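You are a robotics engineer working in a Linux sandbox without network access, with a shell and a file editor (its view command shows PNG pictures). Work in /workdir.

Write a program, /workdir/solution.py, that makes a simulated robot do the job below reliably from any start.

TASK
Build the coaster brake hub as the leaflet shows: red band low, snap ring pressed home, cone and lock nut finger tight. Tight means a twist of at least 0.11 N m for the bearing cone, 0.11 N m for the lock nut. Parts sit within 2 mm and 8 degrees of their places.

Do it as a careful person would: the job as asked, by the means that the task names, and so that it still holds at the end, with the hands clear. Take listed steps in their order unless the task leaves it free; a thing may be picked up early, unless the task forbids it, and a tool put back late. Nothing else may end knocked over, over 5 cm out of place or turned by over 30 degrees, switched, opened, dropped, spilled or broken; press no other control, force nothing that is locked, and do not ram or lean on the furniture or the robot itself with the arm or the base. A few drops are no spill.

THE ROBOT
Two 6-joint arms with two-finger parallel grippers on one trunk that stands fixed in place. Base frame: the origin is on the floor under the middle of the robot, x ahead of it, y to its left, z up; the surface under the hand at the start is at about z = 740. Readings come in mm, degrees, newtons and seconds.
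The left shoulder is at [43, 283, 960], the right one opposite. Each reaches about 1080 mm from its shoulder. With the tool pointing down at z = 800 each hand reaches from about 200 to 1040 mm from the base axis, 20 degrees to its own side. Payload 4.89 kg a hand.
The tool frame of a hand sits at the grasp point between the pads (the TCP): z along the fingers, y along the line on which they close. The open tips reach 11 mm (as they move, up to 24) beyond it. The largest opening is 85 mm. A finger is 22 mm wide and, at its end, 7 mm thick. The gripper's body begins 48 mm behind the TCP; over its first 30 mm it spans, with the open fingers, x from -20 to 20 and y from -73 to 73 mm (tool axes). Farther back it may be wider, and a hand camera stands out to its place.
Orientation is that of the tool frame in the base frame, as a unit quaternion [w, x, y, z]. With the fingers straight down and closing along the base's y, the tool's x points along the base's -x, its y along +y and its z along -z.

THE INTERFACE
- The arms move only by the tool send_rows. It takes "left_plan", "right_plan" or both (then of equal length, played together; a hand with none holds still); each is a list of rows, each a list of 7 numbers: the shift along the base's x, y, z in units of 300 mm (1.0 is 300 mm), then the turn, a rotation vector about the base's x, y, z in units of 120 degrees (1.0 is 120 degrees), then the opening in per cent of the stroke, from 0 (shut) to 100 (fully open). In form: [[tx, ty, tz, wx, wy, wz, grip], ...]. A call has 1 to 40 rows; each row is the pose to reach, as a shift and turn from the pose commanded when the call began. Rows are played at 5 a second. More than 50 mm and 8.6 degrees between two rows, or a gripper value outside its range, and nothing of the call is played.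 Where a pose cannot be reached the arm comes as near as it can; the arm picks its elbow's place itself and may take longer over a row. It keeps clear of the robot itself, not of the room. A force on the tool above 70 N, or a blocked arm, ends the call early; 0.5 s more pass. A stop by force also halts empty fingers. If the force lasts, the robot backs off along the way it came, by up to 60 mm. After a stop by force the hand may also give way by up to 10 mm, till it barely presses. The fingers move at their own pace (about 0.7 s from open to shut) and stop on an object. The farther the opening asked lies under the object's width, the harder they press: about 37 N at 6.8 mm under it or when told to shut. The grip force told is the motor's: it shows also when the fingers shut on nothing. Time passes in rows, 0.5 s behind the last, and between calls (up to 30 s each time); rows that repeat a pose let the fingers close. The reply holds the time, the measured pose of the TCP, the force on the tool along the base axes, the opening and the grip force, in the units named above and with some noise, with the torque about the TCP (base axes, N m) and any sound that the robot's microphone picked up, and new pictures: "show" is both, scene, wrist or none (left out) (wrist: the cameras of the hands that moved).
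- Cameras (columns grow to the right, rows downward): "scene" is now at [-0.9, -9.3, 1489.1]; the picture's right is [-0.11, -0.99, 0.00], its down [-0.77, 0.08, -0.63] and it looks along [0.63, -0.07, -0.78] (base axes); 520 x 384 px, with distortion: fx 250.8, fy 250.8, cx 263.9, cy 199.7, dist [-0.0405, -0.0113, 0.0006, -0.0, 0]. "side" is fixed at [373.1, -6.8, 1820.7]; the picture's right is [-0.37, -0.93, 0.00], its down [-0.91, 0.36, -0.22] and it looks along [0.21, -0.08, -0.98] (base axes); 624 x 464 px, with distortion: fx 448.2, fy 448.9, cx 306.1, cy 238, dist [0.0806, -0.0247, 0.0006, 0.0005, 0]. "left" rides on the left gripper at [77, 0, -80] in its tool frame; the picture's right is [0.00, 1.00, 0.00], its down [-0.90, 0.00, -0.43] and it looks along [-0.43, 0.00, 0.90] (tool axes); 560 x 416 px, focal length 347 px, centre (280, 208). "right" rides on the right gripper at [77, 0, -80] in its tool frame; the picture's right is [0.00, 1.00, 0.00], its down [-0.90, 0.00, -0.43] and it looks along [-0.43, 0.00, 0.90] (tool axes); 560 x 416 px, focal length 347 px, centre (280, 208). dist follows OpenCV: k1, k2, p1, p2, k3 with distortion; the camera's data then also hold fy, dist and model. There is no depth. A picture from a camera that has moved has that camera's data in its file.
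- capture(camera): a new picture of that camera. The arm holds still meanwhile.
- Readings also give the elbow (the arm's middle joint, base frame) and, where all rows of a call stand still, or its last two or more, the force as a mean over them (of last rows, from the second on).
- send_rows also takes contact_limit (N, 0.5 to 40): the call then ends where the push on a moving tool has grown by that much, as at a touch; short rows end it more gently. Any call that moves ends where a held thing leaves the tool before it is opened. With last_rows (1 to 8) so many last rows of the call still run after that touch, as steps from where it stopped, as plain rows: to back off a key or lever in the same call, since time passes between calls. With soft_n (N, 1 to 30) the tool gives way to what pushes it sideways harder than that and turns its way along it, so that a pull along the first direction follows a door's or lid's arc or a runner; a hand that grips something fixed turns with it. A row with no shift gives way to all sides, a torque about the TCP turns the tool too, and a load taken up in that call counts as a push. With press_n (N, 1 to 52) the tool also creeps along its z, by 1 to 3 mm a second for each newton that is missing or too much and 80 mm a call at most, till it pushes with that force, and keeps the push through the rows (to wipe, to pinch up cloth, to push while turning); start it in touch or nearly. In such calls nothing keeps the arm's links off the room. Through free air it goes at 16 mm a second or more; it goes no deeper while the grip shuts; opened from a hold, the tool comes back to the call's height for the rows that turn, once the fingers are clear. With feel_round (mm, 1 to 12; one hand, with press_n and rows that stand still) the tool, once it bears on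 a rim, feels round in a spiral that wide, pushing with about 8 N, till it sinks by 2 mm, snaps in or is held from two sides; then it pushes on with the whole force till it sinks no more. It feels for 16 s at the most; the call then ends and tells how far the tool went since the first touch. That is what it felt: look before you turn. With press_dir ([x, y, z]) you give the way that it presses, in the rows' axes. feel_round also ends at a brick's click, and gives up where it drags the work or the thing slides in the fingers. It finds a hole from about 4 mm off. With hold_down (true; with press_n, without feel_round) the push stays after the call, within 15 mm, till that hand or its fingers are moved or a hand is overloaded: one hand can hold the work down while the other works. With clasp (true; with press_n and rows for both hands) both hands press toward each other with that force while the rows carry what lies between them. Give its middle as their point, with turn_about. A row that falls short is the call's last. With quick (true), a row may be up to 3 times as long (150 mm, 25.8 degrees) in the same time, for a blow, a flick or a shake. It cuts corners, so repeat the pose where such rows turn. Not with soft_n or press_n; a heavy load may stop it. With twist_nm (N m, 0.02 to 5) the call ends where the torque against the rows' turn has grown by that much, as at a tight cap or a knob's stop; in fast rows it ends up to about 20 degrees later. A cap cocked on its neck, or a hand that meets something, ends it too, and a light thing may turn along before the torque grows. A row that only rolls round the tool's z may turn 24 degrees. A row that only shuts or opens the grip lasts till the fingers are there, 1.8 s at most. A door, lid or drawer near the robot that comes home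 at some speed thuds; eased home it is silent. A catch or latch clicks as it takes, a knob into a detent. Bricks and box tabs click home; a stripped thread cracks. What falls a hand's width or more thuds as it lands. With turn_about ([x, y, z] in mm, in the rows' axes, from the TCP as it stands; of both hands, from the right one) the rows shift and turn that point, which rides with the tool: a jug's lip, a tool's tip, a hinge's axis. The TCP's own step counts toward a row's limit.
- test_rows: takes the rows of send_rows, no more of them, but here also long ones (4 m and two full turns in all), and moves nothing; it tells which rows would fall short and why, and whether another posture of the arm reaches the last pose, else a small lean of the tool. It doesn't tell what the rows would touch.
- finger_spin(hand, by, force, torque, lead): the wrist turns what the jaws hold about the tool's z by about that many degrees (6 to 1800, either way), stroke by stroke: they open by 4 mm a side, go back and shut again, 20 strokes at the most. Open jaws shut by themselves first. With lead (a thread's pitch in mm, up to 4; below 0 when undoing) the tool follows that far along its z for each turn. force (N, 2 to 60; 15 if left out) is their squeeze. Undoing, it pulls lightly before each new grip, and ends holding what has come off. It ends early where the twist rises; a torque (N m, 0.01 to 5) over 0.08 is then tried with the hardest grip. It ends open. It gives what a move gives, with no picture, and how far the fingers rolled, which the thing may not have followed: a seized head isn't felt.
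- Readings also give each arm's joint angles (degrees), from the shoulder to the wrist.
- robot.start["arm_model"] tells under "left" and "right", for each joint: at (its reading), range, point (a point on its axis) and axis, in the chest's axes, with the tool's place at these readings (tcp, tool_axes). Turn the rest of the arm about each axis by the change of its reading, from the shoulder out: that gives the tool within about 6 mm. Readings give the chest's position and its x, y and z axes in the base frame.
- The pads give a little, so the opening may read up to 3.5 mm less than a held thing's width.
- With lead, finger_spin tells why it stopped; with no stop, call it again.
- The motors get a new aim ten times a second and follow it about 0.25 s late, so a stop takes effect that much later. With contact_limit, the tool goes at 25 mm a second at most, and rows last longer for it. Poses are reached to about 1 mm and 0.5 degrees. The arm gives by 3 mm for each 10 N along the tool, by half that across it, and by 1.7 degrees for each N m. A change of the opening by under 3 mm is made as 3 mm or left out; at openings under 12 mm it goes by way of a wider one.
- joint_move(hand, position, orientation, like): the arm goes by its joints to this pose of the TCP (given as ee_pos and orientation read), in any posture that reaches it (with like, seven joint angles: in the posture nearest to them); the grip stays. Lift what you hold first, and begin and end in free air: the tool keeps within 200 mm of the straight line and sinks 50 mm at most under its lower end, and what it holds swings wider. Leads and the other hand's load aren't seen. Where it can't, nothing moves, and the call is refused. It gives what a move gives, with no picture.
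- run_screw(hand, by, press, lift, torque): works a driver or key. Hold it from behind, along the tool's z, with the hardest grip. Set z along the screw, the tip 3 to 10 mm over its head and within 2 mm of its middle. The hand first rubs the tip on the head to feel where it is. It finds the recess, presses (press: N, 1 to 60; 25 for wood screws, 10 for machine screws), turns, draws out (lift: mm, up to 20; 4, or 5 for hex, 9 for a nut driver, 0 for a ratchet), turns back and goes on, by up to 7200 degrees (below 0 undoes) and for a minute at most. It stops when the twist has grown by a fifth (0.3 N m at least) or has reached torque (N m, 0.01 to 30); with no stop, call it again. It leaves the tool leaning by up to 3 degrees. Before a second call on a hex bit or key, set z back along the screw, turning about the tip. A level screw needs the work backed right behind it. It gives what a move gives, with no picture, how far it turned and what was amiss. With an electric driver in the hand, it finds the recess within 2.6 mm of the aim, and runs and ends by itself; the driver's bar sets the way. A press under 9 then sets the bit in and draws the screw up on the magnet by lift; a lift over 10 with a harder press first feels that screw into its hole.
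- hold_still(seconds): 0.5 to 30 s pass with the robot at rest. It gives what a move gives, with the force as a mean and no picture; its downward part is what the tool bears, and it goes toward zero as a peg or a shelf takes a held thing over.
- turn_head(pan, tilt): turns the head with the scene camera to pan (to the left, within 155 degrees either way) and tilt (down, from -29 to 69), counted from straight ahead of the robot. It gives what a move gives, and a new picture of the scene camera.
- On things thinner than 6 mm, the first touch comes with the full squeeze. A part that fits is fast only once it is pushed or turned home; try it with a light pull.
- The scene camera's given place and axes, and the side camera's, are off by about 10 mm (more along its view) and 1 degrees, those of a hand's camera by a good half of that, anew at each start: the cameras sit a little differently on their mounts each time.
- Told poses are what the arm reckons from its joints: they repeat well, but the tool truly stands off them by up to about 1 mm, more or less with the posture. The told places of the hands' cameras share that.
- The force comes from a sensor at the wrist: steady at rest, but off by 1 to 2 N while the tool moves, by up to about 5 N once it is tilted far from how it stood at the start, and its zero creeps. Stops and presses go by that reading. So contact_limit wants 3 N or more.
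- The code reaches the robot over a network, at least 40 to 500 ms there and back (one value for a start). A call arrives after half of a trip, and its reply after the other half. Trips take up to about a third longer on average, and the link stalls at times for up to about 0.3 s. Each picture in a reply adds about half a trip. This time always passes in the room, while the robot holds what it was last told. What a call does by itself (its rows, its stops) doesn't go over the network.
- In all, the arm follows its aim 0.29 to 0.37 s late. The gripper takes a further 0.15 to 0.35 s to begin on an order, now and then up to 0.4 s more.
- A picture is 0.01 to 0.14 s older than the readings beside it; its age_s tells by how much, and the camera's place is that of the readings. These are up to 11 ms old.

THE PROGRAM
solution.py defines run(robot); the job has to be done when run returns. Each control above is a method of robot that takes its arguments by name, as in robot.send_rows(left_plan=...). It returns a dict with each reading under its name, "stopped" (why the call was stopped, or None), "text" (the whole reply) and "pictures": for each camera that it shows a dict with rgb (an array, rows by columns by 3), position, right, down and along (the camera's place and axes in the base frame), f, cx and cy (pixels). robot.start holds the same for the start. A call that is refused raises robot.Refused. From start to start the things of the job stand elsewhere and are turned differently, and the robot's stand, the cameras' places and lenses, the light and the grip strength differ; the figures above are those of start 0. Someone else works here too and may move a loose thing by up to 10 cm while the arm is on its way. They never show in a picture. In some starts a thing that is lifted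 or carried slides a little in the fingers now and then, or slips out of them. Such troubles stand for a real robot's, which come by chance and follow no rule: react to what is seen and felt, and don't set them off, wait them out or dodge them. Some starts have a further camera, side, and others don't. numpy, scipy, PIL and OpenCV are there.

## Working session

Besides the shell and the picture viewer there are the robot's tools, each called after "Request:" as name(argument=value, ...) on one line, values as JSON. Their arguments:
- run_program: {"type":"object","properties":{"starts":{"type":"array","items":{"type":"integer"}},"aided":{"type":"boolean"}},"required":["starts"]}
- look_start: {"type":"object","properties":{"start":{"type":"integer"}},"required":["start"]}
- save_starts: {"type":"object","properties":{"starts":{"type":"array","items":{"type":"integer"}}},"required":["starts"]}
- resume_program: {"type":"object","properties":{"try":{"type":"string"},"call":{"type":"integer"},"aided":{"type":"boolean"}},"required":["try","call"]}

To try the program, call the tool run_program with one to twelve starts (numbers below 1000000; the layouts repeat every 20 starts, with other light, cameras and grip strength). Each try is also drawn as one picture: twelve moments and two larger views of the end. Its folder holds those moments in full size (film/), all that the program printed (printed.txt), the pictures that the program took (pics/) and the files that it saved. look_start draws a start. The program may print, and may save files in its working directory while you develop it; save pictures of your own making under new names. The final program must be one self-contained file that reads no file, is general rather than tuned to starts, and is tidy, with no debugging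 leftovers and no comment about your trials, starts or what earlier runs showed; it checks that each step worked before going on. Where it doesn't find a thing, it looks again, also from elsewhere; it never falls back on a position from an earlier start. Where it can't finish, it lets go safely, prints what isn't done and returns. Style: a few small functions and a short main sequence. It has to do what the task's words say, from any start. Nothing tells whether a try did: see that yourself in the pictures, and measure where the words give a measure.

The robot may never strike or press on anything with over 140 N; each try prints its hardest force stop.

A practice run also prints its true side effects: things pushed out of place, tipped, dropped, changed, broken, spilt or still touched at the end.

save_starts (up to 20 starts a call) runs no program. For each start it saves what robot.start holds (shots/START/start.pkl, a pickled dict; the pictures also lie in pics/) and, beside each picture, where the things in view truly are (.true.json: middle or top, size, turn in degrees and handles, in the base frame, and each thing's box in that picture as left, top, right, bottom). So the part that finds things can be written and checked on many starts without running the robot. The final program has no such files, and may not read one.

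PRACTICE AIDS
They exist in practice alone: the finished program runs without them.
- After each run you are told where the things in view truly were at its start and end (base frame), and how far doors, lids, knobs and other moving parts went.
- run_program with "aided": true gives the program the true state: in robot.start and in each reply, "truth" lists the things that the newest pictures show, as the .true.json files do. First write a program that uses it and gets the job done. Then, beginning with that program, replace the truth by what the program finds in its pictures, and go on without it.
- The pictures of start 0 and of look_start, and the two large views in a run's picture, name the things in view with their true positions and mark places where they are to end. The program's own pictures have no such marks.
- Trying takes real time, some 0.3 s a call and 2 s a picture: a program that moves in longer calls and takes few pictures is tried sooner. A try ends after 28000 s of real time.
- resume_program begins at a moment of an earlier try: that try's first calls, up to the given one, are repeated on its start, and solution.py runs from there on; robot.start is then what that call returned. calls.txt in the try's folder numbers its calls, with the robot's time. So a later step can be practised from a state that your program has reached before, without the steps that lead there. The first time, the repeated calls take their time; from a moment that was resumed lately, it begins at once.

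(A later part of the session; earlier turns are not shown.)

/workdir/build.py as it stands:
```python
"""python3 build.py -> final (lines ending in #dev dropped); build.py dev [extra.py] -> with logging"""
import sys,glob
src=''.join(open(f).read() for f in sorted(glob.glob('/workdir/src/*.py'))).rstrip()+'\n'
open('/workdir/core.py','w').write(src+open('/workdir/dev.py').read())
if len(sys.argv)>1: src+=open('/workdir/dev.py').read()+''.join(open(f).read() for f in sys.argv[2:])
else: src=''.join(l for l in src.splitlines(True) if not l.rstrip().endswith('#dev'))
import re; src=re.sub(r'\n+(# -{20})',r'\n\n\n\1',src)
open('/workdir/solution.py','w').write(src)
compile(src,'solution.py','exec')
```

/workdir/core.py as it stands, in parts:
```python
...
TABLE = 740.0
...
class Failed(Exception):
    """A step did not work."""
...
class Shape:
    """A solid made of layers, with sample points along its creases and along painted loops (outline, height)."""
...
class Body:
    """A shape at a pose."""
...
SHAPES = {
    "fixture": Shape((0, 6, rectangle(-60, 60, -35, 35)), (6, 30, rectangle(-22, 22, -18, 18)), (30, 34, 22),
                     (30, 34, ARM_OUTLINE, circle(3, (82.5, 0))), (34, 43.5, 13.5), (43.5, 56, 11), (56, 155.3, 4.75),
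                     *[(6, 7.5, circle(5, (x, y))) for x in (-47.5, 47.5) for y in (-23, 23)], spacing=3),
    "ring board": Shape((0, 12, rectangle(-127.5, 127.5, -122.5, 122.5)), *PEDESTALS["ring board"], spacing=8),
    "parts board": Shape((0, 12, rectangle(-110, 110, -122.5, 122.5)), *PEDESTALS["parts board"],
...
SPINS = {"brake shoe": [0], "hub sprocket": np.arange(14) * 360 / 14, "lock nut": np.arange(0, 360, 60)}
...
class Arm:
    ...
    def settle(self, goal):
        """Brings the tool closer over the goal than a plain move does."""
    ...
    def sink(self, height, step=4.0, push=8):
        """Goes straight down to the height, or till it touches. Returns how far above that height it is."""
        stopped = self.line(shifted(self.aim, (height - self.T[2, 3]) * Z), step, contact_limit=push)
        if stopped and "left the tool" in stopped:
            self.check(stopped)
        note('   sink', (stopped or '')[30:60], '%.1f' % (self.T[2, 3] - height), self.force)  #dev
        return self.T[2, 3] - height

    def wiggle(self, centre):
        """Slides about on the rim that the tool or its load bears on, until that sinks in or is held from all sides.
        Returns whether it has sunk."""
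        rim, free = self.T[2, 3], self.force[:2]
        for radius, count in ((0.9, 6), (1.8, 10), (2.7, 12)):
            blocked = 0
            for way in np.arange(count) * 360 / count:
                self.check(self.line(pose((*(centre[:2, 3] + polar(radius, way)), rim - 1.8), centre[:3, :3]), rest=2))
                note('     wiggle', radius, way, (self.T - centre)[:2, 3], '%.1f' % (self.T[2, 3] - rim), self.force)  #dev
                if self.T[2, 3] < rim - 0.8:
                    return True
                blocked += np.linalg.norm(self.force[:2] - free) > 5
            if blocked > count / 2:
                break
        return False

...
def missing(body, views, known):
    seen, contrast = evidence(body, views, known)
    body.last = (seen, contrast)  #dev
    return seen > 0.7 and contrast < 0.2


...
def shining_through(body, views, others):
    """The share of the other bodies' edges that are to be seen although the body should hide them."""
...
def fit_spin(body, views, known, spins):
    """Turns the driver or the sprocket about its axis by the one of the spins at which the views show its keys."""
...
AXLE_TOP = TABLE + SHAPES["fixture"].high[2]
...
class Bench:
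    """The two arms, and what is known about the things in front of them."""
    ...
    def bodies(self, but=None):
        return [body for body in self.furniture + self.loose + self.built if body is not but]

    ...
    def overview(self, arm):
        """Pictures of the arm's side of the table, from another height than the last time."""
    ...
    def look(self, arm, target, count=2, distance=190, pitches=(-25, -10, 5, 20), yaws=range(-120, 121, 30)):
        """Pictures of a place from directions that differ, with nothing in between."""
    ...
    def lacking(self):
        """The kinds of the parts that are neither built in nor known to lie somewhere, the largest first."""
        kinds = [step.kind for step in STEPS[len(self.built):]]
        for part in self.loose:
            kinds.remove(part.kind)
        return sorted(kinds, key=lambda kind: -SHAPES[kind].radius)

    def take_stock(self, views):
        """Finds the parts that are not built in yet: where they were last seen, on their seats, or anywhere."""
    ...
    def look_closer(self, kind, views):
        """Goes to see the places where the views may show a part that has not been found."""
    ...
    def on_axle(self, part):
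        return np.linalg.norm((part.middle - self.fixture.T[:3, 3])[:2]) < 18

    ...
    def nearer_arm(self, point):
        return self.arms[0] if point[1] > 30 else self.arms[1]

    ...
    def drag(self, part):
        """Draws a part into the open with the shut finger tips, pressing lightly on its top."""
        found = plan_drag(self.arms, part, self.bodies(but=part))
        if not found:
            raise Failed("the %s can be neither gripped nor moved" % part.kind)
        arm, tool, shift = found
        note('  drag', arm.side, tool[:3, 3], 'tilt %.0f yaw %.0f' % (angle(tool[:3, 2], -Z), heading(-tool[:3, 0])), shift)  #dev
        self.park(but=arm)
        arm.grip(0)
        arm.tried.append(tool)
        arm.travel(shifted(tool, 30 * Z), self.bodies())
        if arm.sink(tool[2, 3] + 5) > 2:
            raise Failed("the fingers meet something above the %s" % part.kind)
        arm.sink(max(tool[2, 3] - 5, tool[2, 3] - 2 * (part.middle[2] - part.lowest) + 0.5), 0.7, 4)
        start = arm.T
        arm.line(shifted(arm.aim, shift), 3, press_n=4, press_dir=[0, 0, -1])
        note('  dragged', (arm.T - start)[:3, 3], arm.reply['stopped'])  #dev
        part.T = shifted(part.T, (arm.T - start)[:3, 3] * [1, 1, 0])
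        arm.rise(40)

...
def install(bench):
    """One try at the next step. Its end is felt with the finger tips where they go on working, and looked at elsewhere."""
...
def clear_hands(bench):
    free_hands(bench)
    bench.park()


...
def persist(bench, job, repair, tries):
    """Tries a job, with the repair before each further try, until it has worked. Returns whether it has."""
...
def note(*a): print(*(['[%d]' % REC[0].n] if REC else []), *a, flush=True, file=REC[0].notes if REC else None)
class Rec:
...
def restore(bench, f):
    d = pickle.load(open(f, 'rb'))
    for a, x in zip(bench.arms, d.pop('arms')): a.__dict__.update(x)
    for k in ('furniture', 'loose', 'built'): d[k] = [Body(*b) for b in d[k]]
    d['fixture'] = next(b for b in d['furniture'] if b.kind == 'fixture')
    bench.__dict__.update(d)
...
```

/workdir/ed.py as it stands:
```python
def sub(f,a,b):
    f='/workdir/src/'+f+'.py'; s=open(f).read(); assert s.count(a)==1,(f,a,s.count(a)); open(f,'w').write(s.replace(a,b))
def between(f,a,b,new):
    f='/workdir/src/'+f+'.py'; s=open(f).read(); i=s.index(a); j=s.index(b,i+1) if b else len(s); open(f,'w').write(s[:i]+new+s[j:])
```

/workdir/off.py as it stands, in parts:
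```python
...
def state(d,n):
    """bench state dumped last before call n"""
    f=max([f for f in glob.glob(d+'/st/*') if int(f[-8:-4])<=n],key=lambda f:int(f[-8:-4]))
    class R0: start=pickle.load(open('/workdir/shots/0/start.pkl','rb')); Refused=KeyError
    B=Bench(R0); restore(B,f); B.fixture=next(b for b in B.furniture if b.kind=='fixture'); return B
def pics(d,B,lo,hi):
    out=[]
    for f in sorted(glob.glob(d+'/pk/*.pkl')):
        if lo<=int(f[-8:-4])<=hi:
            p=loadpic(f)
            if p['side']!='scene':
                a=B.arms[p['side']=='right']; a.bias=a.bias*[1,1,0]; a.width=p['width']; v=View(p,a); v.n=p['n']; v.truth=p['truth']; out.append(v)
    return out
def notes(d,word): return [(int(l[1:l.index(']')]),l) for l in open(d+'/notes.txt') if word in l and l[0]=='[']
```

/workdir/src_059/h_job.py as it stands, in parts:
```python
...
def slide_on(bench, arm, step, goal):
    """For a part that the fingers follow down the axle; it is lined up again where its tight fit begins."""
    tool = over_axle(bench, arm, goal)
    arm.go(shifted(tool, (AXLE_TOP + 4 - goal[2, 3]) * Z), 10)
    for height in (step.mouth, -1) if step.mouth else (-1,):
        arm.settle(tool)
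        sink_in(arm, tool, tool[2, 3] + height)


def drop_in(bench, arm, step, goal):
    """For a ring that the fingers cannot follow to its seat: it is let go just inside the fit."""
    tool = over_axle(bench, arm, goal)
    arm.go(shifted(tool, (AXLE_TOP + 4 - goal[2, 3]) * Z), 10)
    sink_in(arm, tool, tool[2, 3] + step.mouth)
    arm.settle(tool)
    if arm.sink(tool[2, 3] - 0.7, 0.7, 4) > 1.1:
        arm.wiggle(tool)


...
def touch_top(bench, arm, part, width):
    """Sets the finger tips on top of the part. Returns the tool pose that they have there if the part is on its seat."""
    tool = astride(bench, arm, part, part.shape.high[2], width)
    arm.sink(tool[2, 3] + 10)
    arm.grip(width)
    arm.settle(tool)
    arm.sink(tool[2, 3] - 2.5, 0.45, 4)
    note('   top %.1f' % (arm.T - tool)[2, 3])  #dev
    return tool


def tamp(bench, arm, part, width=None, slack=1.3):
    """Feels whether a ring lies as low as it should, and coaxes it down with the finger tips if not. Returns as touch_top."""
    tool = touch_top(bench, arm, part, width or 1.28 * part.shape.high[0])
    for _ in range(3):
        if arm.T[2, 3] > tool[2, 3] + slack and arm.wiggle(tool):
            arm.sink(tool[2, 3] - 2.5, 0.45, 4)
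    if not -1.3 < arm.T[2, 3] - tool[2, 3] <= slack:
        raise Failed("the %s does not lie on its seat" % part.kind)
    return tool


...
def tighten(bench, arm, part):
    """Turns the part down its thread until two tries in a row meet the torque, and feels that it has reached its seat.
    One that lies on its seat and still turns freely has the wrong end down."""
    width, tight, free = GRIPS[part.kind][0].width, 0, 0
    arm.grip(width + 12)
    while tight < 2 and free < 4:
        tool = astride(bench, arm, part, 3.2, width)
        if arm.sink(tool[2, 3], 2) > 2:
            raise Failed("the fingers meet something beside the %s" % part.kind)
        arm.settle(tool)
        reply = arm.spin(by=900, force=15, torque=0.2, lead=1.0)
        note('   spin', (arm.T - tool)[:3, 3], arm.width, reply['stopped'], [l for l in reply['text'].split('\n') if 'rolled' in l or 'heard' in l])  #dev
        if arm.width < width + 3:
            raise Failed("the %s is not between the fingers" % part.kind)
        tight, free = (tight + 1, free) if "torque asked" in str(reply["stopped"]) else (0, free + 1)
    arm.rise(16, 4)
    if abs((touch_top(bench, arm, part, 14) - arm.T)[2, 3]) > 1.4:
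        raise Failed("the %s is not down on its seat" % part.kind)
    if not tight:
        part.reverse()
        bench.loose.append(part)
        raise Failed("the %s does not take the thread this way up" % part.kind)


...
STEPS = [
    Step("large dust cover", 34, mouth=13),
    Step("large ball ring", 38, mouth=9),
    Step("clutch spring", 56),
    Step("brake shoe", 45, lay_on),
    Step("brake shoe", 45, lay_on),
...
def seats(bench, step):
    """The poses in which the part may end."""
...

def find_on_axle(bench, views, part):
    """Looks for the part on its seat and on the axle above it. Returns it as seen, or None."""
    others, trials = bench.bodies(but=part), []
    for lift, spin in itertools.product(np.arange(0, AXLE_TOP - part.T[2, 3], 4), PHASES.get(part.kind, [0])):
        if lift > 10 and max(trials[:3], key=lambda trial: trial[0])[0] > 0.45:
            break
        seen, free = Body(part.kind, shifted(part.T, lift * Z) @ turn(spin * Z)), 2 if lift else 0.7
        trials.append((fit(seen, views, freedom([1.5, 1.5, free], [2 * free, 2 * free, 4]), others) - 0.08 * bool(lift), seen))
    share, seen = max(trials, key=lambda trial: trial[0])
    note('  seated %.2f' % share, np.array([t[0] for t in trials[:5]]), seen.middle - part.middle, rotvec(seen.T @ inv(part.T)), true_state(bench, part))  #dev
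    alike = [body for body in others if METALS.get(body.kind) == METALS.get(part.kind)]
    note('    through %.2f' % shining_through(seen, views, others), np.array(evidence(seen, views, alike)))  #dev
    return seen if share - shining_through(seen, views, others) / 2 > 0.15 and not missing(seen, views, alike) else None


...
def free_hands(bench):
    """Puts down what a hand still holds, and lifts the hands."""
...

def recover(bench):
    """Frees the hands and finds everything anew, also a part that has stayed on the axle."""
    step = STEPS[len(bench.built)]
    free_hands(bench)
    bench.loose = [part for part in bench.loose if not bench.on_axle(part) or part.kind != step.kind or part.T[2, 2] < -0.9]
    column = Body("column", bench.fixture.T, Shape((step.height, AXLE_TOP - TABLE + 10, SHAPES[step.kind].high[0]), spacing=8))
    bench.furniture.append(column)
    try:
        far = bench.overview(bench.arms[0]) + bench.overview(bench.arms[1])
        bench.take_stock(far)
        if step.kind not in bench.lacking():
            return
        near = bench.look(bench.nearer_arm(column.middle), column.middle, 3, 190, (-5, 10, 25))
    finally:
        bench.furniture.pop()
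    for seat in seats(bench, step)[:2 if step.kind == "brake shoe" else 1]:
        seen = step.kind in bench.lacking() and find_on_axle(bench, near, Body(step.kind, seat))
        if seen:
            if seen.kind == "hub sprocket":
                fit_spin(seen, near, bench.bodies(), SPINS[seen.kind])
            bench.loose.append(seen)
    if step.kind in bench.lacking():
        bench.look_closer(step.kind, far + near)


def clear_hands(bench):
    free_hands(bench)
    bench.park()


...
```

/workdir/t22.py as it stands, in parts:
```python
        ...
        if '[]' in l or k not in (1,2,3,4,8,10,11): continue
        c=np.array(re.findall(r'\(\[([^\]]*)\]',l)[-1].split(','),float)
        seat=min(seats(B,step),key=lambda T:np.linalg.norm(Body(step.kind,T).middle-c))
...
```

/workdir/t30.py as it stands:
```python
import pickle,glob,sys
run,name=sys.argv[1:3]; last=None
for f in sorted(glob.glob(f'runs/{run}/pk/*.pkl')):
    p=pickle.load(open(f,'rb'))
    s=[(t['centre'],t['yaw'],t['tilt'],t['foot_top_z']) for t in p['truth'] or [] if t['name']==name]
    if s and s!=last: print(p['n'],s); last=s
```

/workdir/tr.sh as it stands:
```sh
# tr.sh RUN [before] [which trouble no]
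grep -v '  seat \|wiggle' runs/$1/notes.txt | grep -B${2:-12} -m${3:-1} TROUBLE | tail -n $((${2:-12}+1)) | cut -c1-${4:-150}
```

```bash
cd /workdir && cat > e12.py <<'E'
from ed import *
# A: the felt height may read lower than the seat
sub('h_job','''    arm.settle(tool)
    arm.sink(tool[2, 3] - 2.5, 0.45, 4)
    note('   top''','''    arm.settle(tool)
    arm.sink(tool[2, 3] - 3.5, 0.45, 4)
    note('   top''')
sub('h_job','''            arm.sink(tool[2, 3] - 2.5, 0.45, 4)
    if not -1.3 < arm.T[2, 3] - tool[2, 3] <= slack:
        raise Failed("the %s does not lie on its seat" % part.kind)
    return tool
''','''            arm.sink(tool[2, 3] - 3.5, 0.45, 4)
    if not -2.4 < arm.T[2, 3] - tool[2, 3] <= slack:
        raise Failed("the %s does not lie on its seat" % part.kind)
''')
sub('h_job',"with the finger tips if not. Returns as touch_top.","with the finger tips if not.")
sub('h_job','''    if abs((touch_top(bench, arm, part, 14) - arm.T)[2, 3]) > 1.4:
''','''    tool = touch_top(bench, arm, part, 14)
    if not -2.4 < arm.T[2, 3] - tool[2, 3] <= 1.4:
''')
# B: axle first
sub('h_job','''def find_on_axle(bench, views, part):
    """Looks for the part on its seat and on the axle above it. Returns it as seen, or None."""
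    others, trials = bench.bodies(but=part), []
''','''def find_on_axle(bench, views, part, least=0.15):
    """Looks for the part on its seat and on the axle above it. Returns it as seen if that many of its edges are, or None."""
    others, trials = [body for body in bench.bodies(but=part) if body.kind != "column"], []
''')
sub('h_job',"shining_through(seen, views, others) / 2 > 0.15 and","shining_through(seen, views, others) / 2 > least and")
sub('h_job',"    return seen if share - shining","    find_on_axle.merit = share - shining_through(seen, views, others) / 2  #dev\n    return seen if share - shining")
between('h_job','def recover(bench):','def clear_hands','''def search_axle(bench, step, views, least):
    """Notes the step's part as loose on the axle, if it is lacking and the views show it there."""
    for seat in seats(bench, step)[:2 if step.kind == "brake shoe" else 1]:
        if step.kind not in bench.lacking() or any(part.kind == step.kind for part in filter(bench.on_axle, bench.loose)):
            return
        seen = find_on_axle(bench, views, Body(step.kind, seat), least)
        if seen:
            if seen.kind == "hub sprocket":
                fit_spin(seen, views, bench.built, SPINS[seen.kind])
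            bench.loose.append(seen)


def recover(bench):
    """Frees the hands and finds everything anew. Meanwhile a column stands in for what may have stayed on the axle."""
    step = STEPS[len(bench.built)]
    free_hands(bench)
    bench.loose = [part for part in bench.loose if not bench.on_axle(part) or part.kind != step.kind or part.T[2, 2] < -0.9]
    column = Body("column", bench.fixture.T, Shape((step.height, AXLE_TOP - TABLE + 10, SHAPES[step.kind].high[0]), spacing=8))
    bench.furniture.append(column)
    try:
        far = bench.overview(bench.arms[0]) + bench.overview(bench.arms[1])
        near = bench.look(bench.nearer_arm(column.middle), column.middle, 3, 190, (-5, 10, 25))
        search_axle(bench, step, near, 0.35)
        bench.take_stock(far)
        search_axle(bench, step, near, 0.15)
        if step.kind in bench.lacking():
            bench.look_closer(step.kind, far + near)
    finally:
        bench.furniture.pop()


''')
sub('g_bench','''        if not found:
            raise Failed("the %s can be neither''','''        if not found:
            self.loose.remove(part)
            raise Failed("the %s can be neither''')
# C: shallower wiggle where the tips are close over a rim
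sub('c_arm','def wiggle(self, centre):','def wiggle(self, centre, depth=1.8):')
sub('c_arm','rim - 1.8), centre','rim - depth), centre')
sub('c_arm','< rim - 0.8:','< rim - 0.45 * depth:')
sub('h_job','''    if arm.sink(tool[2, 3] - 0.7, 0.7, 4) > 1.1:
        arm.wiggle(tool)''','''    if arm.sink(tool[2, 3] - 0.7, 0.7, 4) > 1.1:
        arm.wiggle(tool, 1.2)''')
E
python3 e12.py && python3 build.py dev && grep -n -A4 "^def clear_hands" src/h_job.py | head -3 && cat > t39.py <<'E'
from off import *
import sys,core
core.note=lambda *a:None; core.true_state=lambda *a:0
d=sys.argv[1]; out=[]
for n,l in notes(d,'seated'):
    try:
        B=state(d,n-1); k=len(B.built); step=STEPS[k]; V=pics(d,B,n-8,n)[-2:]
        if '[]' in l: continue
        cs=[np.array(c.split(','),float) for c in re.findall(r'\(\[([^\]]*)\]',l)]
        seat=min(seats(B,step),key=lambda T:min(np.linalg.norm(Body(step.kind,T).middle-c) for c in cs))
        B.loose=[p for p in B.loose if p.kind!=step.kind]; part=Body(step.kind,seat)
        s=find_on_axle(B,V,part); print('P',k,'%.2f'%find_on_axle.merit,bool(s))
        B.built.append(part); nxt=STEPS[k+1]
        s=find_on_axle(B,V,Body(nxt.kind,seats(B,nxt)[0])); print('N',k+1,'%.2f'%find_on_axle.merit,bool(s),flush=True)
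    except Exception as e: print('E',0,0,repr(e))
E
nproc; ls -d runs/055_* runs/049_start{45,50,52,56} | xargs -P 6 -n1 python3 t39.py > /tmp/t39.txt; python3 - <<'E'
import collections
D=collections.defaultdict(list)
for l in open('/tmp/t39.txt'):
    a=l.split(); D[a[0],int(a[1])].append((float(a[2]),a[3]))
for k in sorted(D): print(k,' '.join('%.2f%s'%(m,'*' if (s=='True')!=(k[0]=='P') else '') for m,s in sorted(D[k])))
E
```

```text
345:def clear_hands(bench):
346-    free_hands(bench)
347-    bench.park()
2
('N', 1) -0.06 -0.04 -0.04 -0.04 -0.01 -0.01 -0.01 -0.01 0.00 -0.00 0.02 0.02
('N', 2) -0.05 0.01 0.01 0.02 0.02 0.04 0.04 0.05 0.05 0.05 0.06 0.09 0.23
('N', 3) 0.07 0.11 0.12 0.14 0.15 0.15 0.15 0.18 0.19 0.19 0.20 0.25
('N', 4) 0.06 0.10 0.10 0.11 0.12 0.13 0.14 0.15 0.15 0.17 0.18 0.20*
('N', 5) -0.11 -0.05 -0.04 -0.03 -0.02 -0.02 0.00 -0.00 0.01 0.06 0.11 0.12
('N', 6) -0.18 -0.18 -0.17 -0.17 -0.16 -0.15 -0.15 -0.14 -0.13 -0.12 -0.12 -0.10
('N', 7) -0.10 -0.10 -0.07 -0.06 -0.06 -0.06 -0.06 -0.05 -0.03 -0.03 -0.02 0.16*
('N', 9) -0.01 0.01 0.01 0.03 0.04 0.05 0.06 0.07 0.07 0.08 0.08 0.09
('N', 10) -0.09 -0.09 -0.09 -0.09 -0.09 -0.09 -0.08 -0.08 -0.08 -0.08 -0.06 -0.06
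('N', 11) -0.08 -0.07 -0.03 -0.03 -0.03 0.02 0.03 0.03 0.06 0.08 0.08 0.10
('P', 0) 0.48 0.51 0.52 0.54 0.56 0.56 0.57 0.60 0.61 0.61 0.62 0.63
('P', 1) 0.17 0.18 0.19 0.19 0.20 0.22 0.22 0.22 0.23 0.24 0.27 0.27 0.28
('P', 2) 0.34 0.35 0.38 0.39 0.42 0.42 0.43 0.43 0.45 0.46 0.48 0.49
('P', 3) 0.34 0.35 0.37 0.38 0.41 0.41 0.44 0.46 0.48 0.49 0.50 0.61
('P', 4) 0.43 0.48 0.49 0.50 0.53 0.53 0.54 0.57 0.57 0.58 0.59 0.65
('P', 5) 0.59 0.59 0.60 0.60 0.61 0.64 0.66 0.68 0.68 0.68 0.69 0.69
('P', 6) 0.52 0.54 0.57 0.60 0.61 0.61 0.62 0.62 0.63 0.64 0.68 0.68
('P', 8) 0.39 0.44 0.45 0.48 0.48 0.48 0.50 0.51 0.52 0.57 0.60 0.61
('P', 9) 0.52 0.52 0.52 0.53 0.53 0.55 0.56 0.56 0.57 0.59 0.59 0.59
('P', 10) 0.50 0.50 0.51 0.52 0.53 0.53 0.54 0.54 0.54 0.55 0.55 0.55
```

```bash
cd /workdir && python3 - <<'E'
from ed import *
sub('h_job','''    find_on_axle.merit = share - shining_through(seen, views, others) / 2  #dev
    return seen if share - shining_through(seen, views, others) / 2 > least and not missing(seen, views, alike) else None''',
'''    share += 0.05 * ("ball ring" in part.kind) - shining_through(seen, views, others) / 2
    find_on_axle.merit = share; note('    net %.2f' % share)  #dev
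    return seen if share > least and not missing(seen, views, alike) else None''')
E
cat > exp/force.py <<'E'

def run(robot):
    robot = Rec(robot); robot.n = 295
    bench = Bench(robot); restore(bench, '/workdir/runs/055_start63/st/07_0295.pkl')
    done = set()
    def forced(b):
        step = STEPS[len(b.built)]
        install(b)
        if step.then and step.kind not in done:
            done.add(step.kind); b.built.pop(); raise Failed('FORCED ' + step.kind)
    going = True
    while going and len(bench.built) < len(STEPS):
        going = persist(bench, forced, recover, 4)
    clear_hands(bench)
E
python3 build.py dev exp/force.py && python3 -c "import solution"
```

```text
(no output)
```

Request:
resume_program(try="055_start63", call=295, aided=true)

```text
start 63: the program ran to its end; ended at 2424 s after 828 calls; force stops 0; side effects: none; picture: runs/061_start63/film.png
truly, at the start (base frame, mm): large dust cover middle [605.0, 62.0, 764.0], turned -60.0 degrees; large ball ring middle [561.0, 141.0, 765.0], turned -60.0 degrees; clutch spring middle [711.0, -42.0, 747.0], turned 33.0 degrees; brake shoe middle [678.0, -336.0, 765.0], turned 91.0 degrees; brake shoe middle [511.0, -462.0, 753.0], turned 164.0 degrees; clutch cone middle [453.0, -372.0, 752.0], turned 4.0 degrees; hub shell middle [646.0, -77.0, 775.0], turned -49.0 degrees; large ball ring middle [711.0, 220.0, 765.0], turned -60.0 degrees; driver middle [548.0, -214.0, 772.0], turned -28.0 degrees; small dust cover middle [597.0, 259.0, 763.0], turned -60.0 degrees; hub sprocket middle [688.0, 109.0, 765.0], turned -60.0 degrees; small ball ring middle [639.0, 185.0, 764.0], turned -60.0 degrees; snap ring middle [519.0, 214.0, 764.0], turned -60.0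 degrees; bearing cone middle [452.0, -284.0, 745.0], turned -15.0 degrees; lock nut middle [563.0, -382.0, 762.0], turned -85.0 degrees; hub parts board middle [644.0, -309.0, 754.0], turned -85.0 degrees
truly, at the end (base frame, mm): large dust cover middle [550.0, -110.0, 776.0], turned -107.0 degrees; large ball ring middle [551.0, -110.0, 781.0], turned -119.0 degrees; clutch spring middle [551.0, -110.0, 803.0], turned 63.0 degrees; brake shoe middle [541.0, -110.0, 798.0], turned 88.0 degrees; brake shoe middle [560.0, -110.0, 798.0], turned -90.0 degrees; clutch cone middle [550.0, -110.0, 819.0], turned 35.0 degrees; hub shell middle [551.0, -109.0, 813.0], turned -46.0 degrees; large ball ring middle [551.0, -110.0, 847.0], turned -88.0 degrees; driver middle [550.0, -110.0, 844.0], turned -23.0 degrees; small dust cover middle [550.0, -110.0, 855.0], turned -119.0 degrees; hub sprocket middle [550.0, -110.0, 858.0], turned -24.0 degrees; small ball ring middle [550.0, -110.0, 863.0], turned -89.0 degrees; snap ring middle [550.0, -110.0, 861.0], turned -75.0 degrees; bearing cone middle [550.0, -110.0, 872.0], turned 2.0 degrees; lock nut middle [550.0, -110.0, 882.0], turned -75.0 degrees
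Trouble: FORCED large ball ring.
Trouble: FORCED snap ring.
Trouble: the right arm was stopped: stopped in row 3 (right hand): the held thing left the tool; the commanded pose is now the measured one.
Trouble: the right arm was stopped: stopped in row 3 (right hand): the held thing left the tool; the commanded pose is now the measured one.
Trouble: FORCED small ball ring.
Trouble: FORCED bearing cone.
Trouble: FORCED lock nut.
```

```bash
cd /workdir && grep "STEP\|TROUBLE\|net \|found\| top\|closer\|press" runs/061_start63/notes.txt | cut -c1-95; bash tr.sh 061_start63 10 3 170 | tail -11; python3 t30.py 061_start63 'small ball ring' | cut -c1-100
```

```text
[295] STEP 7 large ball ring t=603
[326]    top 0.3
[329] TROUBLE FORCED large ball ring
[386]     net 0.32
[386]   found large ball ring 0.47 [1003.22   70.    752.4 ] tilt 37
[387]     net 0.32
[387] STEP 7 large ball ring t=760
[396]    top 0.3
[399] STEP 8 driver t=800
[430]     net 0.40
[430] STEP 9 small dust cover t=855
[456]     net 0.54
[456] STEP 10 hub sprocket t=903
[493]     net 0.52
[493] STEP 11 snap ring t=974
[519]    top 1.3
[520]    press 15 [ 551.2  -110.78  886.8 ] [ 0.14  1.   14.14] 37.2 False
[521]    press 30 [ 551.7  -110.88  886.6 ] [-1.57  1.71 28.35] 36.4 False
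[522]    press 42 [ 551.7  -110.88  885.4 ] [-4.71  3.68 40.46] 36.4 True
[525] TROUBLE FORCED snap ring
[583]     net 0.23
[583]   found snap ring 0.00
[584]     net 0.23
[584] STEP 11 snap ring t=1133
[591]    top -0.1
[592]    press 15 [ 551.03 -109.43  885.8 ] [-2.26 -1.83 14.56] 35.2 False
[593]    press 30 [ 551.03 -109.23  885.5 ] [-4.85 -3.4  28.34] 35.5 False
[594]    press 42 [ 551.23 -109.33  885.6 ] [-8.19 -4.9  40.91] 36.4 False
[595]    press 52 [ 552.03 -108.93  884.6 ] [-6.99 -5.08 51.34] 38.1 False
[598] TROUBLE the right arm was stopped: stopped in row 3 (right hand): the held thing left the
[658]     net 0.24
[658]   found snap ring 0.00
[659]     net 0.24
[659] STEP 11 snap ring t=1266
[664]    top 0.1
[665]    press 15 [ 551.23 -109.63  885.7 ] [-2.43 -1.74 13.74] 37.2 False
[666]    press 30 [ 551.33 -109.53  885.5 ] [-3.68 -2.94 28.75] 36.4 False
[667]    press 42 [ 552.23 -108.93  884.9 ] [-4.78 -2.58 40.6 ] 39.3 False
[668]    press 52 [ 552.33 -109.13  884.9 ] [-5.1  -4.03 51.01] 38.4 False
[671] TROUBLE the right arm was stopped: stopped in row 3 (right hand): the held thing left the
[726]     net 0.35
[726]   found snap ring 0.00
[727]     net 0.35
[727] STEP 11 snap ring t=1392
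[732]    top 0.2
[733]    press 15 [ 551.03 -109.73  885.8 ] [-2.95 -2.28 14.01] 36.7 False
[734]    press 30 [ 551.23 -109.63  885.7 ] [-6.19 -3.75 28.75] 36.0 False
[735]    press 42 [ 551.03 -109.53  885.4 ] [-8.77 -5.14 40.74] 36.4 False
[736]    press 52 [ 553.83 -110.43  882.7 ] [-6.23 -6.7  49.69] 40.5 False
[746]    top 0.1
[749] STEP 12 small ball ring t=1449
[777]    top 0.1
[780] TROUBLE FORCED small ball ring
[836]     net 0.40
[836] STEP 12 small ball ring t=1602
[844]    top -0.1
[847] STEP 13 bearing cone t=1630
[896]    top -0.1
[899] TROUBLE FORCED bearing cone
[954]     net 0.52
[954] STEP 13 bearing cone t=1925
[971]    top -0.2
[974] STEP 14 lock nut t=1991
[1036]    top -0.1
[1039] TROUBLE FORCED lock nut
[1097]     net 0.64
[1097] STEP 14 lock nut t=2351
[1114]    top -0.0
[584]     net 0.23
[584] STEP 11 snap ring t=1133
[587]    sink  0.1 [ 1.  -0.6 -0.4]
[590]    settle 0.5 [0.39 0.24 9.91]
[591]    sink : the force on the tool change 3.4 [ 0.6 -0.4 -0.2]
[591]    top -0.1
[592]    press 15 [ 551.03 -109.43  885.8 ] [-2.26 -1.83 14.56] 35.2 False
[593]    press 30 [ 551.03 -109.23  885.5 ] [-4.85 -3.4  28.34] 35.5 False
[594]    press 42 [ 551.23 -109.33  885.6 ] [-8.19 -4.9  40.91] 36.4 False
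[595]    press 52 [ 552.03 -108.93  884.6 ] [-6.99 -5.08 51.34] 38.1 False
[598] TROUBLE the right arm was stopped: stopped in row 3 (right hand): the held thing left the tool; the commanded pose is now the measured one
298 [([639.0, 185.0, 764.0], -60.0, 0, [762.0, 767.0])]
765 [([550.0, -109.0, 911.0], -89.0, 0, [909.0, 914.0])]
788 [([550.0, -110.0, 863.0], -89.0, 0, [861.0, 866.0])]
```

```bash
cd /workdir; grep -h "press .* True" runs/04[2-9]*/notes.txt runs/055*/notes.txt | awk '{print $3}' | sort -n | uniq -c; grep -h "press 52" runs/04[2-9]*/notes.txt runs/055*/notes.txt | cut -c1-100;  grep -h "press 42" runs/04[2-9]*/notes.txt runs/055*/notes.txt | cut -c1-100; python3 build.py dev; python3 -c "import solution"
```

```text
      3 15
     13 30
     11 42
[521]    press 42 [-0.34 -0.43 -0.39] [-7.8   7.66 40.38] 36.1 True
[684]    press 42 [-1.05 -0.7  -0.99] [-8.38  4.37 40.09] 36.4 True
[470]    press 42 [ 0.44 -0.77 -1.29] [-7.02  3.99 40.36] 35.9 True
[566]    press 42 [-0.14 -0.18 -0.89] [-9.69  7.27 39.92] 35.6 True
[761]    press 42 [ 0.41 -0.51 -1.49] [-6.96  3.64 40.28] 36.4 True
[637]    press 42 [ 0.02 -0.92 -0.39] [-7.67  3.83 40.55] 34.8 True
[473]    press 42 [ 1.45 -1.12 -1.69] [-6.1   4.85 39.62] 40.0 True
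[467]    press 42 [ 0.08  0.4  -0.49] [-8.22 -1.17 40.39] 36.0 True
[549]    press 42 [ 0.15 -1.23 -1.09] [-8.58  1.56 40.32] 36.0 True
[491]    press 42 [-0.03 -0.6  -0.69] [-6.7   6.09 40.39] 36.0 True
[495]    press 42 [-0.02 -0.46 -0.99] [-9.38  3.97 40.34] 35.6 True
```

Request:
run_program(starts=[97,109,84,96,113,92], aided=true)

```text
start 97: the program ran to its end; ended at 1941 s after 754 calls; force stops 0; side effects: none; picture: runs/062_start97/film.png
truly, at the start (base frame, mm): large dust cover middle [625.0, 125.0, 764.0], turned -103.0 degrees; large ball ring middle [645.0, 212.0, 765.0], turned -103.0 degrees; clutch spring middle [722.0, -192.0, 747.0], turned 102.0 degrees; brake shoe middle [683.0, -8.0, 753.0], turned -93.0 degrees; brake shoe middle [641.0, -465.0, 753.0], turned 95.0 degrees; clutch cone middle [638.0, -99.0, 752.0], turned -86.0 degrees; hub shell middle [910.0, -264.0, 776.0], turned -8.0 degrees; large ball ring middle [810.0, 170.0, 765.0], turned -103.0 degrees; driver middle [737.0, -459.0, 760.0], turned 56.0 degrees; small dust cover middle [752.0, 276.0, 763.0], turned -103.0 degrees; hub sprocket middle [718.0, 104.0, 765.0], turned -103.0 degrees; small ball ring middle [733.0, 193.0, 764.0], turned -103.0 degrees; snap ring middle [664.0, 295.0, 764.0], turned -103.0 degrees; bearing cone middle [556.0, -191.0, 745.0], turned 166.0 degrees; lock nut middle [675.0, -390.0, 762.0], turned -90.0 degrees; ring board middle [725.0, 192.0, 753.0], turned -103.0 degrees
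truly, at the end (base frame, mm): large dust cover middle [700.0, -111.0, 776.0], turned -14.0 degrees; large ball ring middle [699.0, -111.0, 781.0], turned -48.0 degrees; clutch spring middle [700.0, -111.0, 803.0], turned 179.0 degrees; brake shoe middle [709.0, -110.0, 798.0], turned -88.0 degrees; brake shoe middle [690.0, -110.0, 798.0], turned 88.0 degrees; clutch cone middle [700.0, -110.0, 819.0], turned -87.0 degrees; hub shell middle [700.0, -111.0, 813.0], turned 6.0 degrees; large ball ring middle [699.0, -110.0, 847.0], turned -121.0 degrees; driver middle [699.0, -110.0, 844.0], turned -32.0 degrees; small dust cover middle [699.0, -110.0, 855.0], turned -113.0 degrees; hub sprocket middle [699.0, -110.0, 858.0], turned -152.0 degrees; small ball ring middle [699.0, -110.0, 863.0], turned -92.0 degrees; snap ring middle [699.0, -110.0, 861.0], turned -74.0 degrees; bearing cone middle [700.0, -110.0, 872.0], turned 166.0 degrees; lock nut middle [700.0, -110.0, 882.0], turned -75.0 degrees
Trouble: the driver is no longer where it was.
The hub is built.

start 109: the program ran to its end; ended at 1533 s after 624 calls; force stops 0; side effects: none; picture: runs/062_start109/film.png
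truly, at the start (base frame, mm): large dust cover middle [630.0, 177.0, 764.0], turned -92.0 degrees; large ball ring middle [633.0, 267.0, 765.0], turned -92.0 degrees; clutch spring middle [582.0, 36.0, 747.0], turned -152.0 degrees; brake shoe middle [831.0, 89.0, 753.0], turned 161.0 degrees; brake shoe middle [566.0, -107.0, 753.0], turned -122.0 degrees; clutch cone middle [847.0, -20.0, 752.0], turned 2.0 degrees; hub shell middle [696.0, -375.0, 769.0], turned 178.0 degrees; large ball ring middle [802.0, 257.0, 765.0], turned -92.0 degrees; driver middle [887.0, -175.0, 772.0], turned 80.0 degrees; small dust cover middle [725.0, 350.0, 763.0], turned -92.0 degrees; hub sprocket middle [725.0, 175.0, 765.0], turned -92.0 degrees; small ball ring middle [723.0, 265.0, 764.0], turned -92.0 degrees; snap ring middle [635.0, 352.0, 764.0], turned -92.0 degrees; bearing cone middle [558.0, -198.0, 745.0], turned 55.0 degrees; lock nut middle [667.0, -235.0, 762.0], turned -99.0 degrees; ring board middle [715.0, 262.0, 753.0], turned -92.0 degrees
truly, at the end (base frame, mm): large dust cover middle [650.0, 40.0, 776.0], turned -121.0 degrees; large ball ring middle [650.0, 39.0, 781.0], turned -149.0 degrees; clutch spring middle [650.0, 40.0, 803.0], turned 104.0 degrees; brake shoe middle [640.0, 40.0, 798.0], turned 90.0 degrees; brake shoe middle [659.0, 40.0, 798.0], turned -89.0 degrees; clutch cone middle [650.0, 40.0, 819.0], turned -103.0 degrees; hub shell middle [649.0, 39.0, 813.0], turned 112.0 degrees; large ball ring middle [650.0, 40.0, 847.0], turned -105.0 degrees; driver middle [650.0, 39.0, 844.0], turned 111.0 degrees; small dust cover middle [650.0, 39.0, 855.0], turned -102.0 degrees; hub sprocket middle [651.0, 39.0, 858.0], turned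 -129.0 degrees; small ball ring middle [651.0, 39.0, 863.0], turned -105.0 degrees; snap ring middle [650.0, 39.0, 861.0], turned -106.0 degrees; bearing cone middle [650.0, 40.0, 872.0], turned 74.0 degrees; lock nut middle [650.0, 40.0, 882.0], turned -60.0 degrees
The hub is built.

start 84: the program ran to its end; ended at 1957 s after 715 calls; force stops 0; side effects: none; picture: runs/062_start84/film.png
truly, at the start (base frame, mm): large dust cover middle [601.0, 174.0, 764.0], turned -64.0 degrees; large ball ring middle [562.0, 255.0, 765.0], turned -64.0 degrees; clutch spring middle [611.0, -343.0, 748.0], turned 0.0 degrees; brake shoe middle [442.0, -204.0, 753.0], turned -84.0 degrees; brake shoe middle [650.0, -165.0, 765.0], turned 69.0 degrees; clutch cone middle [610.0, -46.0, 755.0], turned -95.0 degrees; hub shell middle [738.0, -188.0, 776.0], turned -35.0 degrees; large ball ring middle [717.0, 325.0, 765.0], turned -64.0 degrees; driver middle [451.0, -85.0, 760.0], turned 74.0 degrees; small dust cover middle [605.0, 371.0, 763.0], turned -64.0 degrees; hub sprocket middle [687.0, 216.0, 765.0], turned -64.0 degrees; small ball ring middle [643.0, 295.0, 764.0], turned -64.0 degrees; snap ring middle [524.0, 331.0, 764.0], turned -64.0 degrees; bearing cone middle [581.0, -437.0, 745.0], turned 93.0 degrees; lock nut middle [504.0, -278.0, 762.0], turned -89.0 degrees; ring board middle [637.0, 289.0, 753.0], turned -64.0 degrees
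truly, at the end (base frame, mm): large dust cover middle [550.0, -10.0, 776.0], turned -90.0 degrees; large ball ring middle [551.0, -10.0, 781.0], turned -74.0 degrees; clutch spring middle [550.0, -11.0, 803.0], turned -89.0 degrees; brake shoe middle [541.0, -10.0, 798.0], turned 90.0 degrees; clutch cone middle [550.0, -10.0, 819.0], turned -32.0 degrees; hub shell middle [551.0, -10.0, 813.0], turned -8.0 degrees; large ball ring middle [551.0, -10.0, 847.0], turned -105.0 degrees; driver middle [551.0, -10.0, 844.0], turned 84.0 degrees; small dust cover middle [551.0, -10.0, 855.0], turned -119.0 degrees; hub sprocket middle [551.0, -10.0, 858.0], turned -36.0 degrees; small ball ring middle [551.0, -10.0, 863.0], turned -59.0 degrees; snap ring middle [551.0, -10.0, 861.0], turned -31.0 degrees; bearing cone middle [550.0, -10.0, 872.0], turned 144.0 degrees; lock nut middle [550.0, -10.0, 882.0], turned -60.0 degrees
The hub is built.

start 96: the program ran to its end; ended at 1661 s after 686 calls; force stops 0; side effects: none; picture: runs/062_start96/film.png
truly, at the start (base frame, mm): large dust cover middle [449.0, 279.0, 764.0], turned -104.0 degrees; large ball ring middle [471.0, 366.0, 765.0], turned -104.0 degrees; clutch spring middle [830.0, -275.0, 747.0], turned 9.0 degrees; brake shoe middle [518.0, 95.0, 753.0], turned -61.0 degrees; brake shoe middle [825.0, -133.0, 747.0], turned -77.0 degrees; clutch cone middle [610.0, 0.0, 758.0], turned -152.0 degrees; hub shell middle [786.0, 25.0, 775.0], turned 61.0 degrees; large ball ring middle [634.0, 320.0, 765.0], turned -104.0 degrees; driver middle [633.0, -259.0, 772.0], turned -147.0 degrees; small dust cover middle [579.0, 427.0, 763.0], turned -104.0 degrees; hub sprocket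 middle [541.0, 256.0, 765.0], turned -104.0 degrees; small ball ring middle [558.0, 344.0, 764.0], turned -104.0 degrees; snap ring middle [492.0, 449.0, 764.0], turned -104.0 degrees; bearing cone middle [491.0, -173.0, 745.0], turned 180.0 degrees; lock nut middle [574.0, -243.0, 762.0], turned -96.0 degrees; hub parts board middle [667.0, -187.0, 754.0], turned -96.0 degrees
truly, at the end (base frame, mm): large dust cover middle [600.0, 40.0, 776.0], turned -151.0 degrees; large ball ring middle [601.0, 40.0, 781.0], turned -163.0 degrees; clutch spring middle [600.0, 40.0, 803.0], turned 100.0 degrees; brake shoe middle [610.0, 41.0, 798.0], turned -87.0 degrees; brake shoe middle [591.0, 40.0, 798.0], turned 92.0 degrees; clutch cone middle [600.0, 40.0, 819.0], turned -123.0 degrees; hub shell middle [601.0, 40.0, 813.0], turned 49.0 degrees; large ball ring middle [601.0, 40.0, 847.0], turned -133.0 degrees; driver middle [601.0, 40.0, 844.0], turned -108.0 degrees; small dust cover middle [601.0, 40.0, 855.0], turned -115.0 degrees; hub sprocket middle [601.0, 39.0, 858.0], turned -109.0 degrees; small ball ring middle [601.0, 40.0, 863.0], turned -90.0 degrees; snap ring middle [601.0, 40.0, 861.0], turned -166.0 degrees; bearing cone middle [600.0, 40.0, 872.0], turned -164.0 degrees; lock nut middle [600.0, 40.0, 882.0], turned -60.0 degrees; ring board middle [550.0, 344.0, 753.0], turned -104.0 degrees
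The hub is built.

start 113: the program ran to its end; ended at 2594 s after 941 calls; force stops 0; side effects: none; picture: runs/062_start113/film.png
truly, at the start (base frame, mm): large dust cover middle [570.0, 109.0, 764.0], turned -80.0 degrees; large ball ring middle [555.0, 197.0, 765.0], turned -80.0 degrees; clutch spring middle [432.0, 95.0, 747.0], turned 43.0 degrees; brake shoe middle [536.0, -104.0, 759.0], turned -10.0 degrees; brake shoe middle [478.0, -362.0, 747.0], turned -78.0 degrees; clutch cone middle [748.0, -127.0, 752.0], turned -164.0 degrees; hub shell middle [635.0, -347.0, 787.0], turned -38.0 degrees; large ball ring middle [723.0, 221.0, 765.0], turned -80.0 degrees; driver middle [440.0, -233.0, 760.0], turned -60.0 degrees; small dust cover middle [629.0, 296.0, 763.0], turned -80.0 degrees; hub sprocket middle [663.0, 125.0, 765.0], turned -80.0 degrees; small ball ring middle [643.0, 212.0, 764.0], turned -80.0 degrees; snap ring middle [540.0, 281.0, 764.0], turned -80.0 degrees; bearing cone middle [779.0, -328.0, 745.0], turned 172.0 degrees; lock nut middle [540.0, -387.0, 762.0], turned -88.0 degrees; hub parts board middle [625.0, -319.0, 754.0], turned -88.0 degrees
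truly, at the end (base frame, mm): large dust cover middle [550.0, -60.0, 776.0], turned -106.0 degrees; large ball ring middle [550.0, -60.0, 781.0], turned -164.0 degrees; clutch spring middle [551.0, -60.0, 803.0], turned 43.0 degrees; brake shoe middle [541.0, -60.0, 798.0], turned 93.0 degrees; brake shoe middle [560.0, -59.0, 798.0], turned 92.0 degrees; clutch cone middle [551.0, -60.0, 819.0], turned -105.0 degrees; hub shell middle [551.0, -59.0, 813.0], turned -8.0 degrees; large ball ring middle [550.0, -59.0, 847.0], turned -107.0 degrees; driver middle [551.0, -60.0, 844.0], turned -37.0 degrees; small dust cover middle [551.0, -60.0, 855.0], turned -119.0 degrees; hub sprocket middle [551.0, -60.0, 858.0], turned -157.0 degrees; small ball ring middle [551.0, -60.0, 863.0], turned -114.0 degrees; snap ring middle [551.0, -60.0, 861.0], turned -119.0 degrees; bearing cone middle [550.0, -60.0, 872.0], turned -25.0 degrees; lock nut middle [550.0, -60.0, 882.0], turned -57.0 degrees
Trouble: the brake shoe is no longer where it was.
Trouble: the left arm was stopped: stopped in row 12 (left hand): the held thing left the tool; the commanded pose is now the measured one.
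Trouble: the bearing cone does not take the thread this way up.
The hub is built.

start 92: the program ran to its end; ended at 1557 s after 620 calls; force stops 0; side effects: none; picture: runs/062_start92/film.png
truly, at the start (base frame, mm): large dust cover middle [642.0, 144.0, 764.0], turned -85.0 degrees; large ball ring middle [635.0, 234.0, 765.0], turned -85.0 degrees; clutch spring middle [523.0, -84.0, 747.0], turned 65.0 degrees; brake shoe middle [589.0, -148.0, 753.0], turned 157.0 degrees; brake shoe middle [503.0, -173.0, 753.0], turned -149.0 degrees; clutch cone middle [501.0, -127.0, 752.0], turned 164.0 degrees; hub shell middle [706.0, -238.0, 787.0], turned 78.0 degrees; large ball ring middle [805.0, 243.0, 765.0], turned -85.0 degrees; driver middle [717.0, -10.0, 760.0], turned 157.0 degrees; small dust cover middle [717.0, 326.0, 763.0], turned -85.0 degrees; hub sprocket middle [737.0, 152.0, 765.0], turned -85.0 degrees; small ball ring middle [724.0, 241.0, 764.0], turned -85.0 degrees; snap ring middle [628.0, 319.0, 764.0], turned -85.0 degrees; bearing cone middle [597.0, -239.0, 757.0], turned -56.0 degrees; lock nut middle [575.0, -340.0, 762.0], turned -90.0 degrees; hub parts board middle [662.0, -275.0, 754.0], turned -90.0 degrees
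truly, at the end (base frame, mm): large dust cover middle [600.0, -60.0, 776.0], turned -121.0 degrees; large ball ring middle [600.0, -60.0, 781.0], turned -121.0 degrees; clutch spring middle [601.0, -60.0, 803.0], turned 151.0 degrees; brake shoe middle [591.0, -60.0, 798.0], turned 92.0 degrees; brake shoe middle [610.0, -59.0, 798.0], turned -84.0 degrees; clutch cone middle [600.0, -60.0, 819.0], turned 178.0 degrees; hub shell middle [600.0, -59.0, 813.0], turned 84.0 degrees; large ball ring middle [600.0, -60.0, 847.0], turned -108.0 degrees; driver middle [599.0, -60.0, 844.0], turned 158.0 degrees; small dust cover middle [599.0, -60.0, 855.0], turned -119.0 degrees; hub sprocket middle [599.0, -60.0, 858.0], turned -83.0 degrees; small ball ring middle [599.0, -60.0, 863.0], turned -121.0 degrees; snap ring middle [599.0, -60.0, 861.0], turned -119.0 degrees; bearing cone middle [600.0, -60.0, 872.0], turned -38.0 degrees; lock nut middle [600.0, -60.0, 882.0], turned -75.0 degrees
The hub is built.
```

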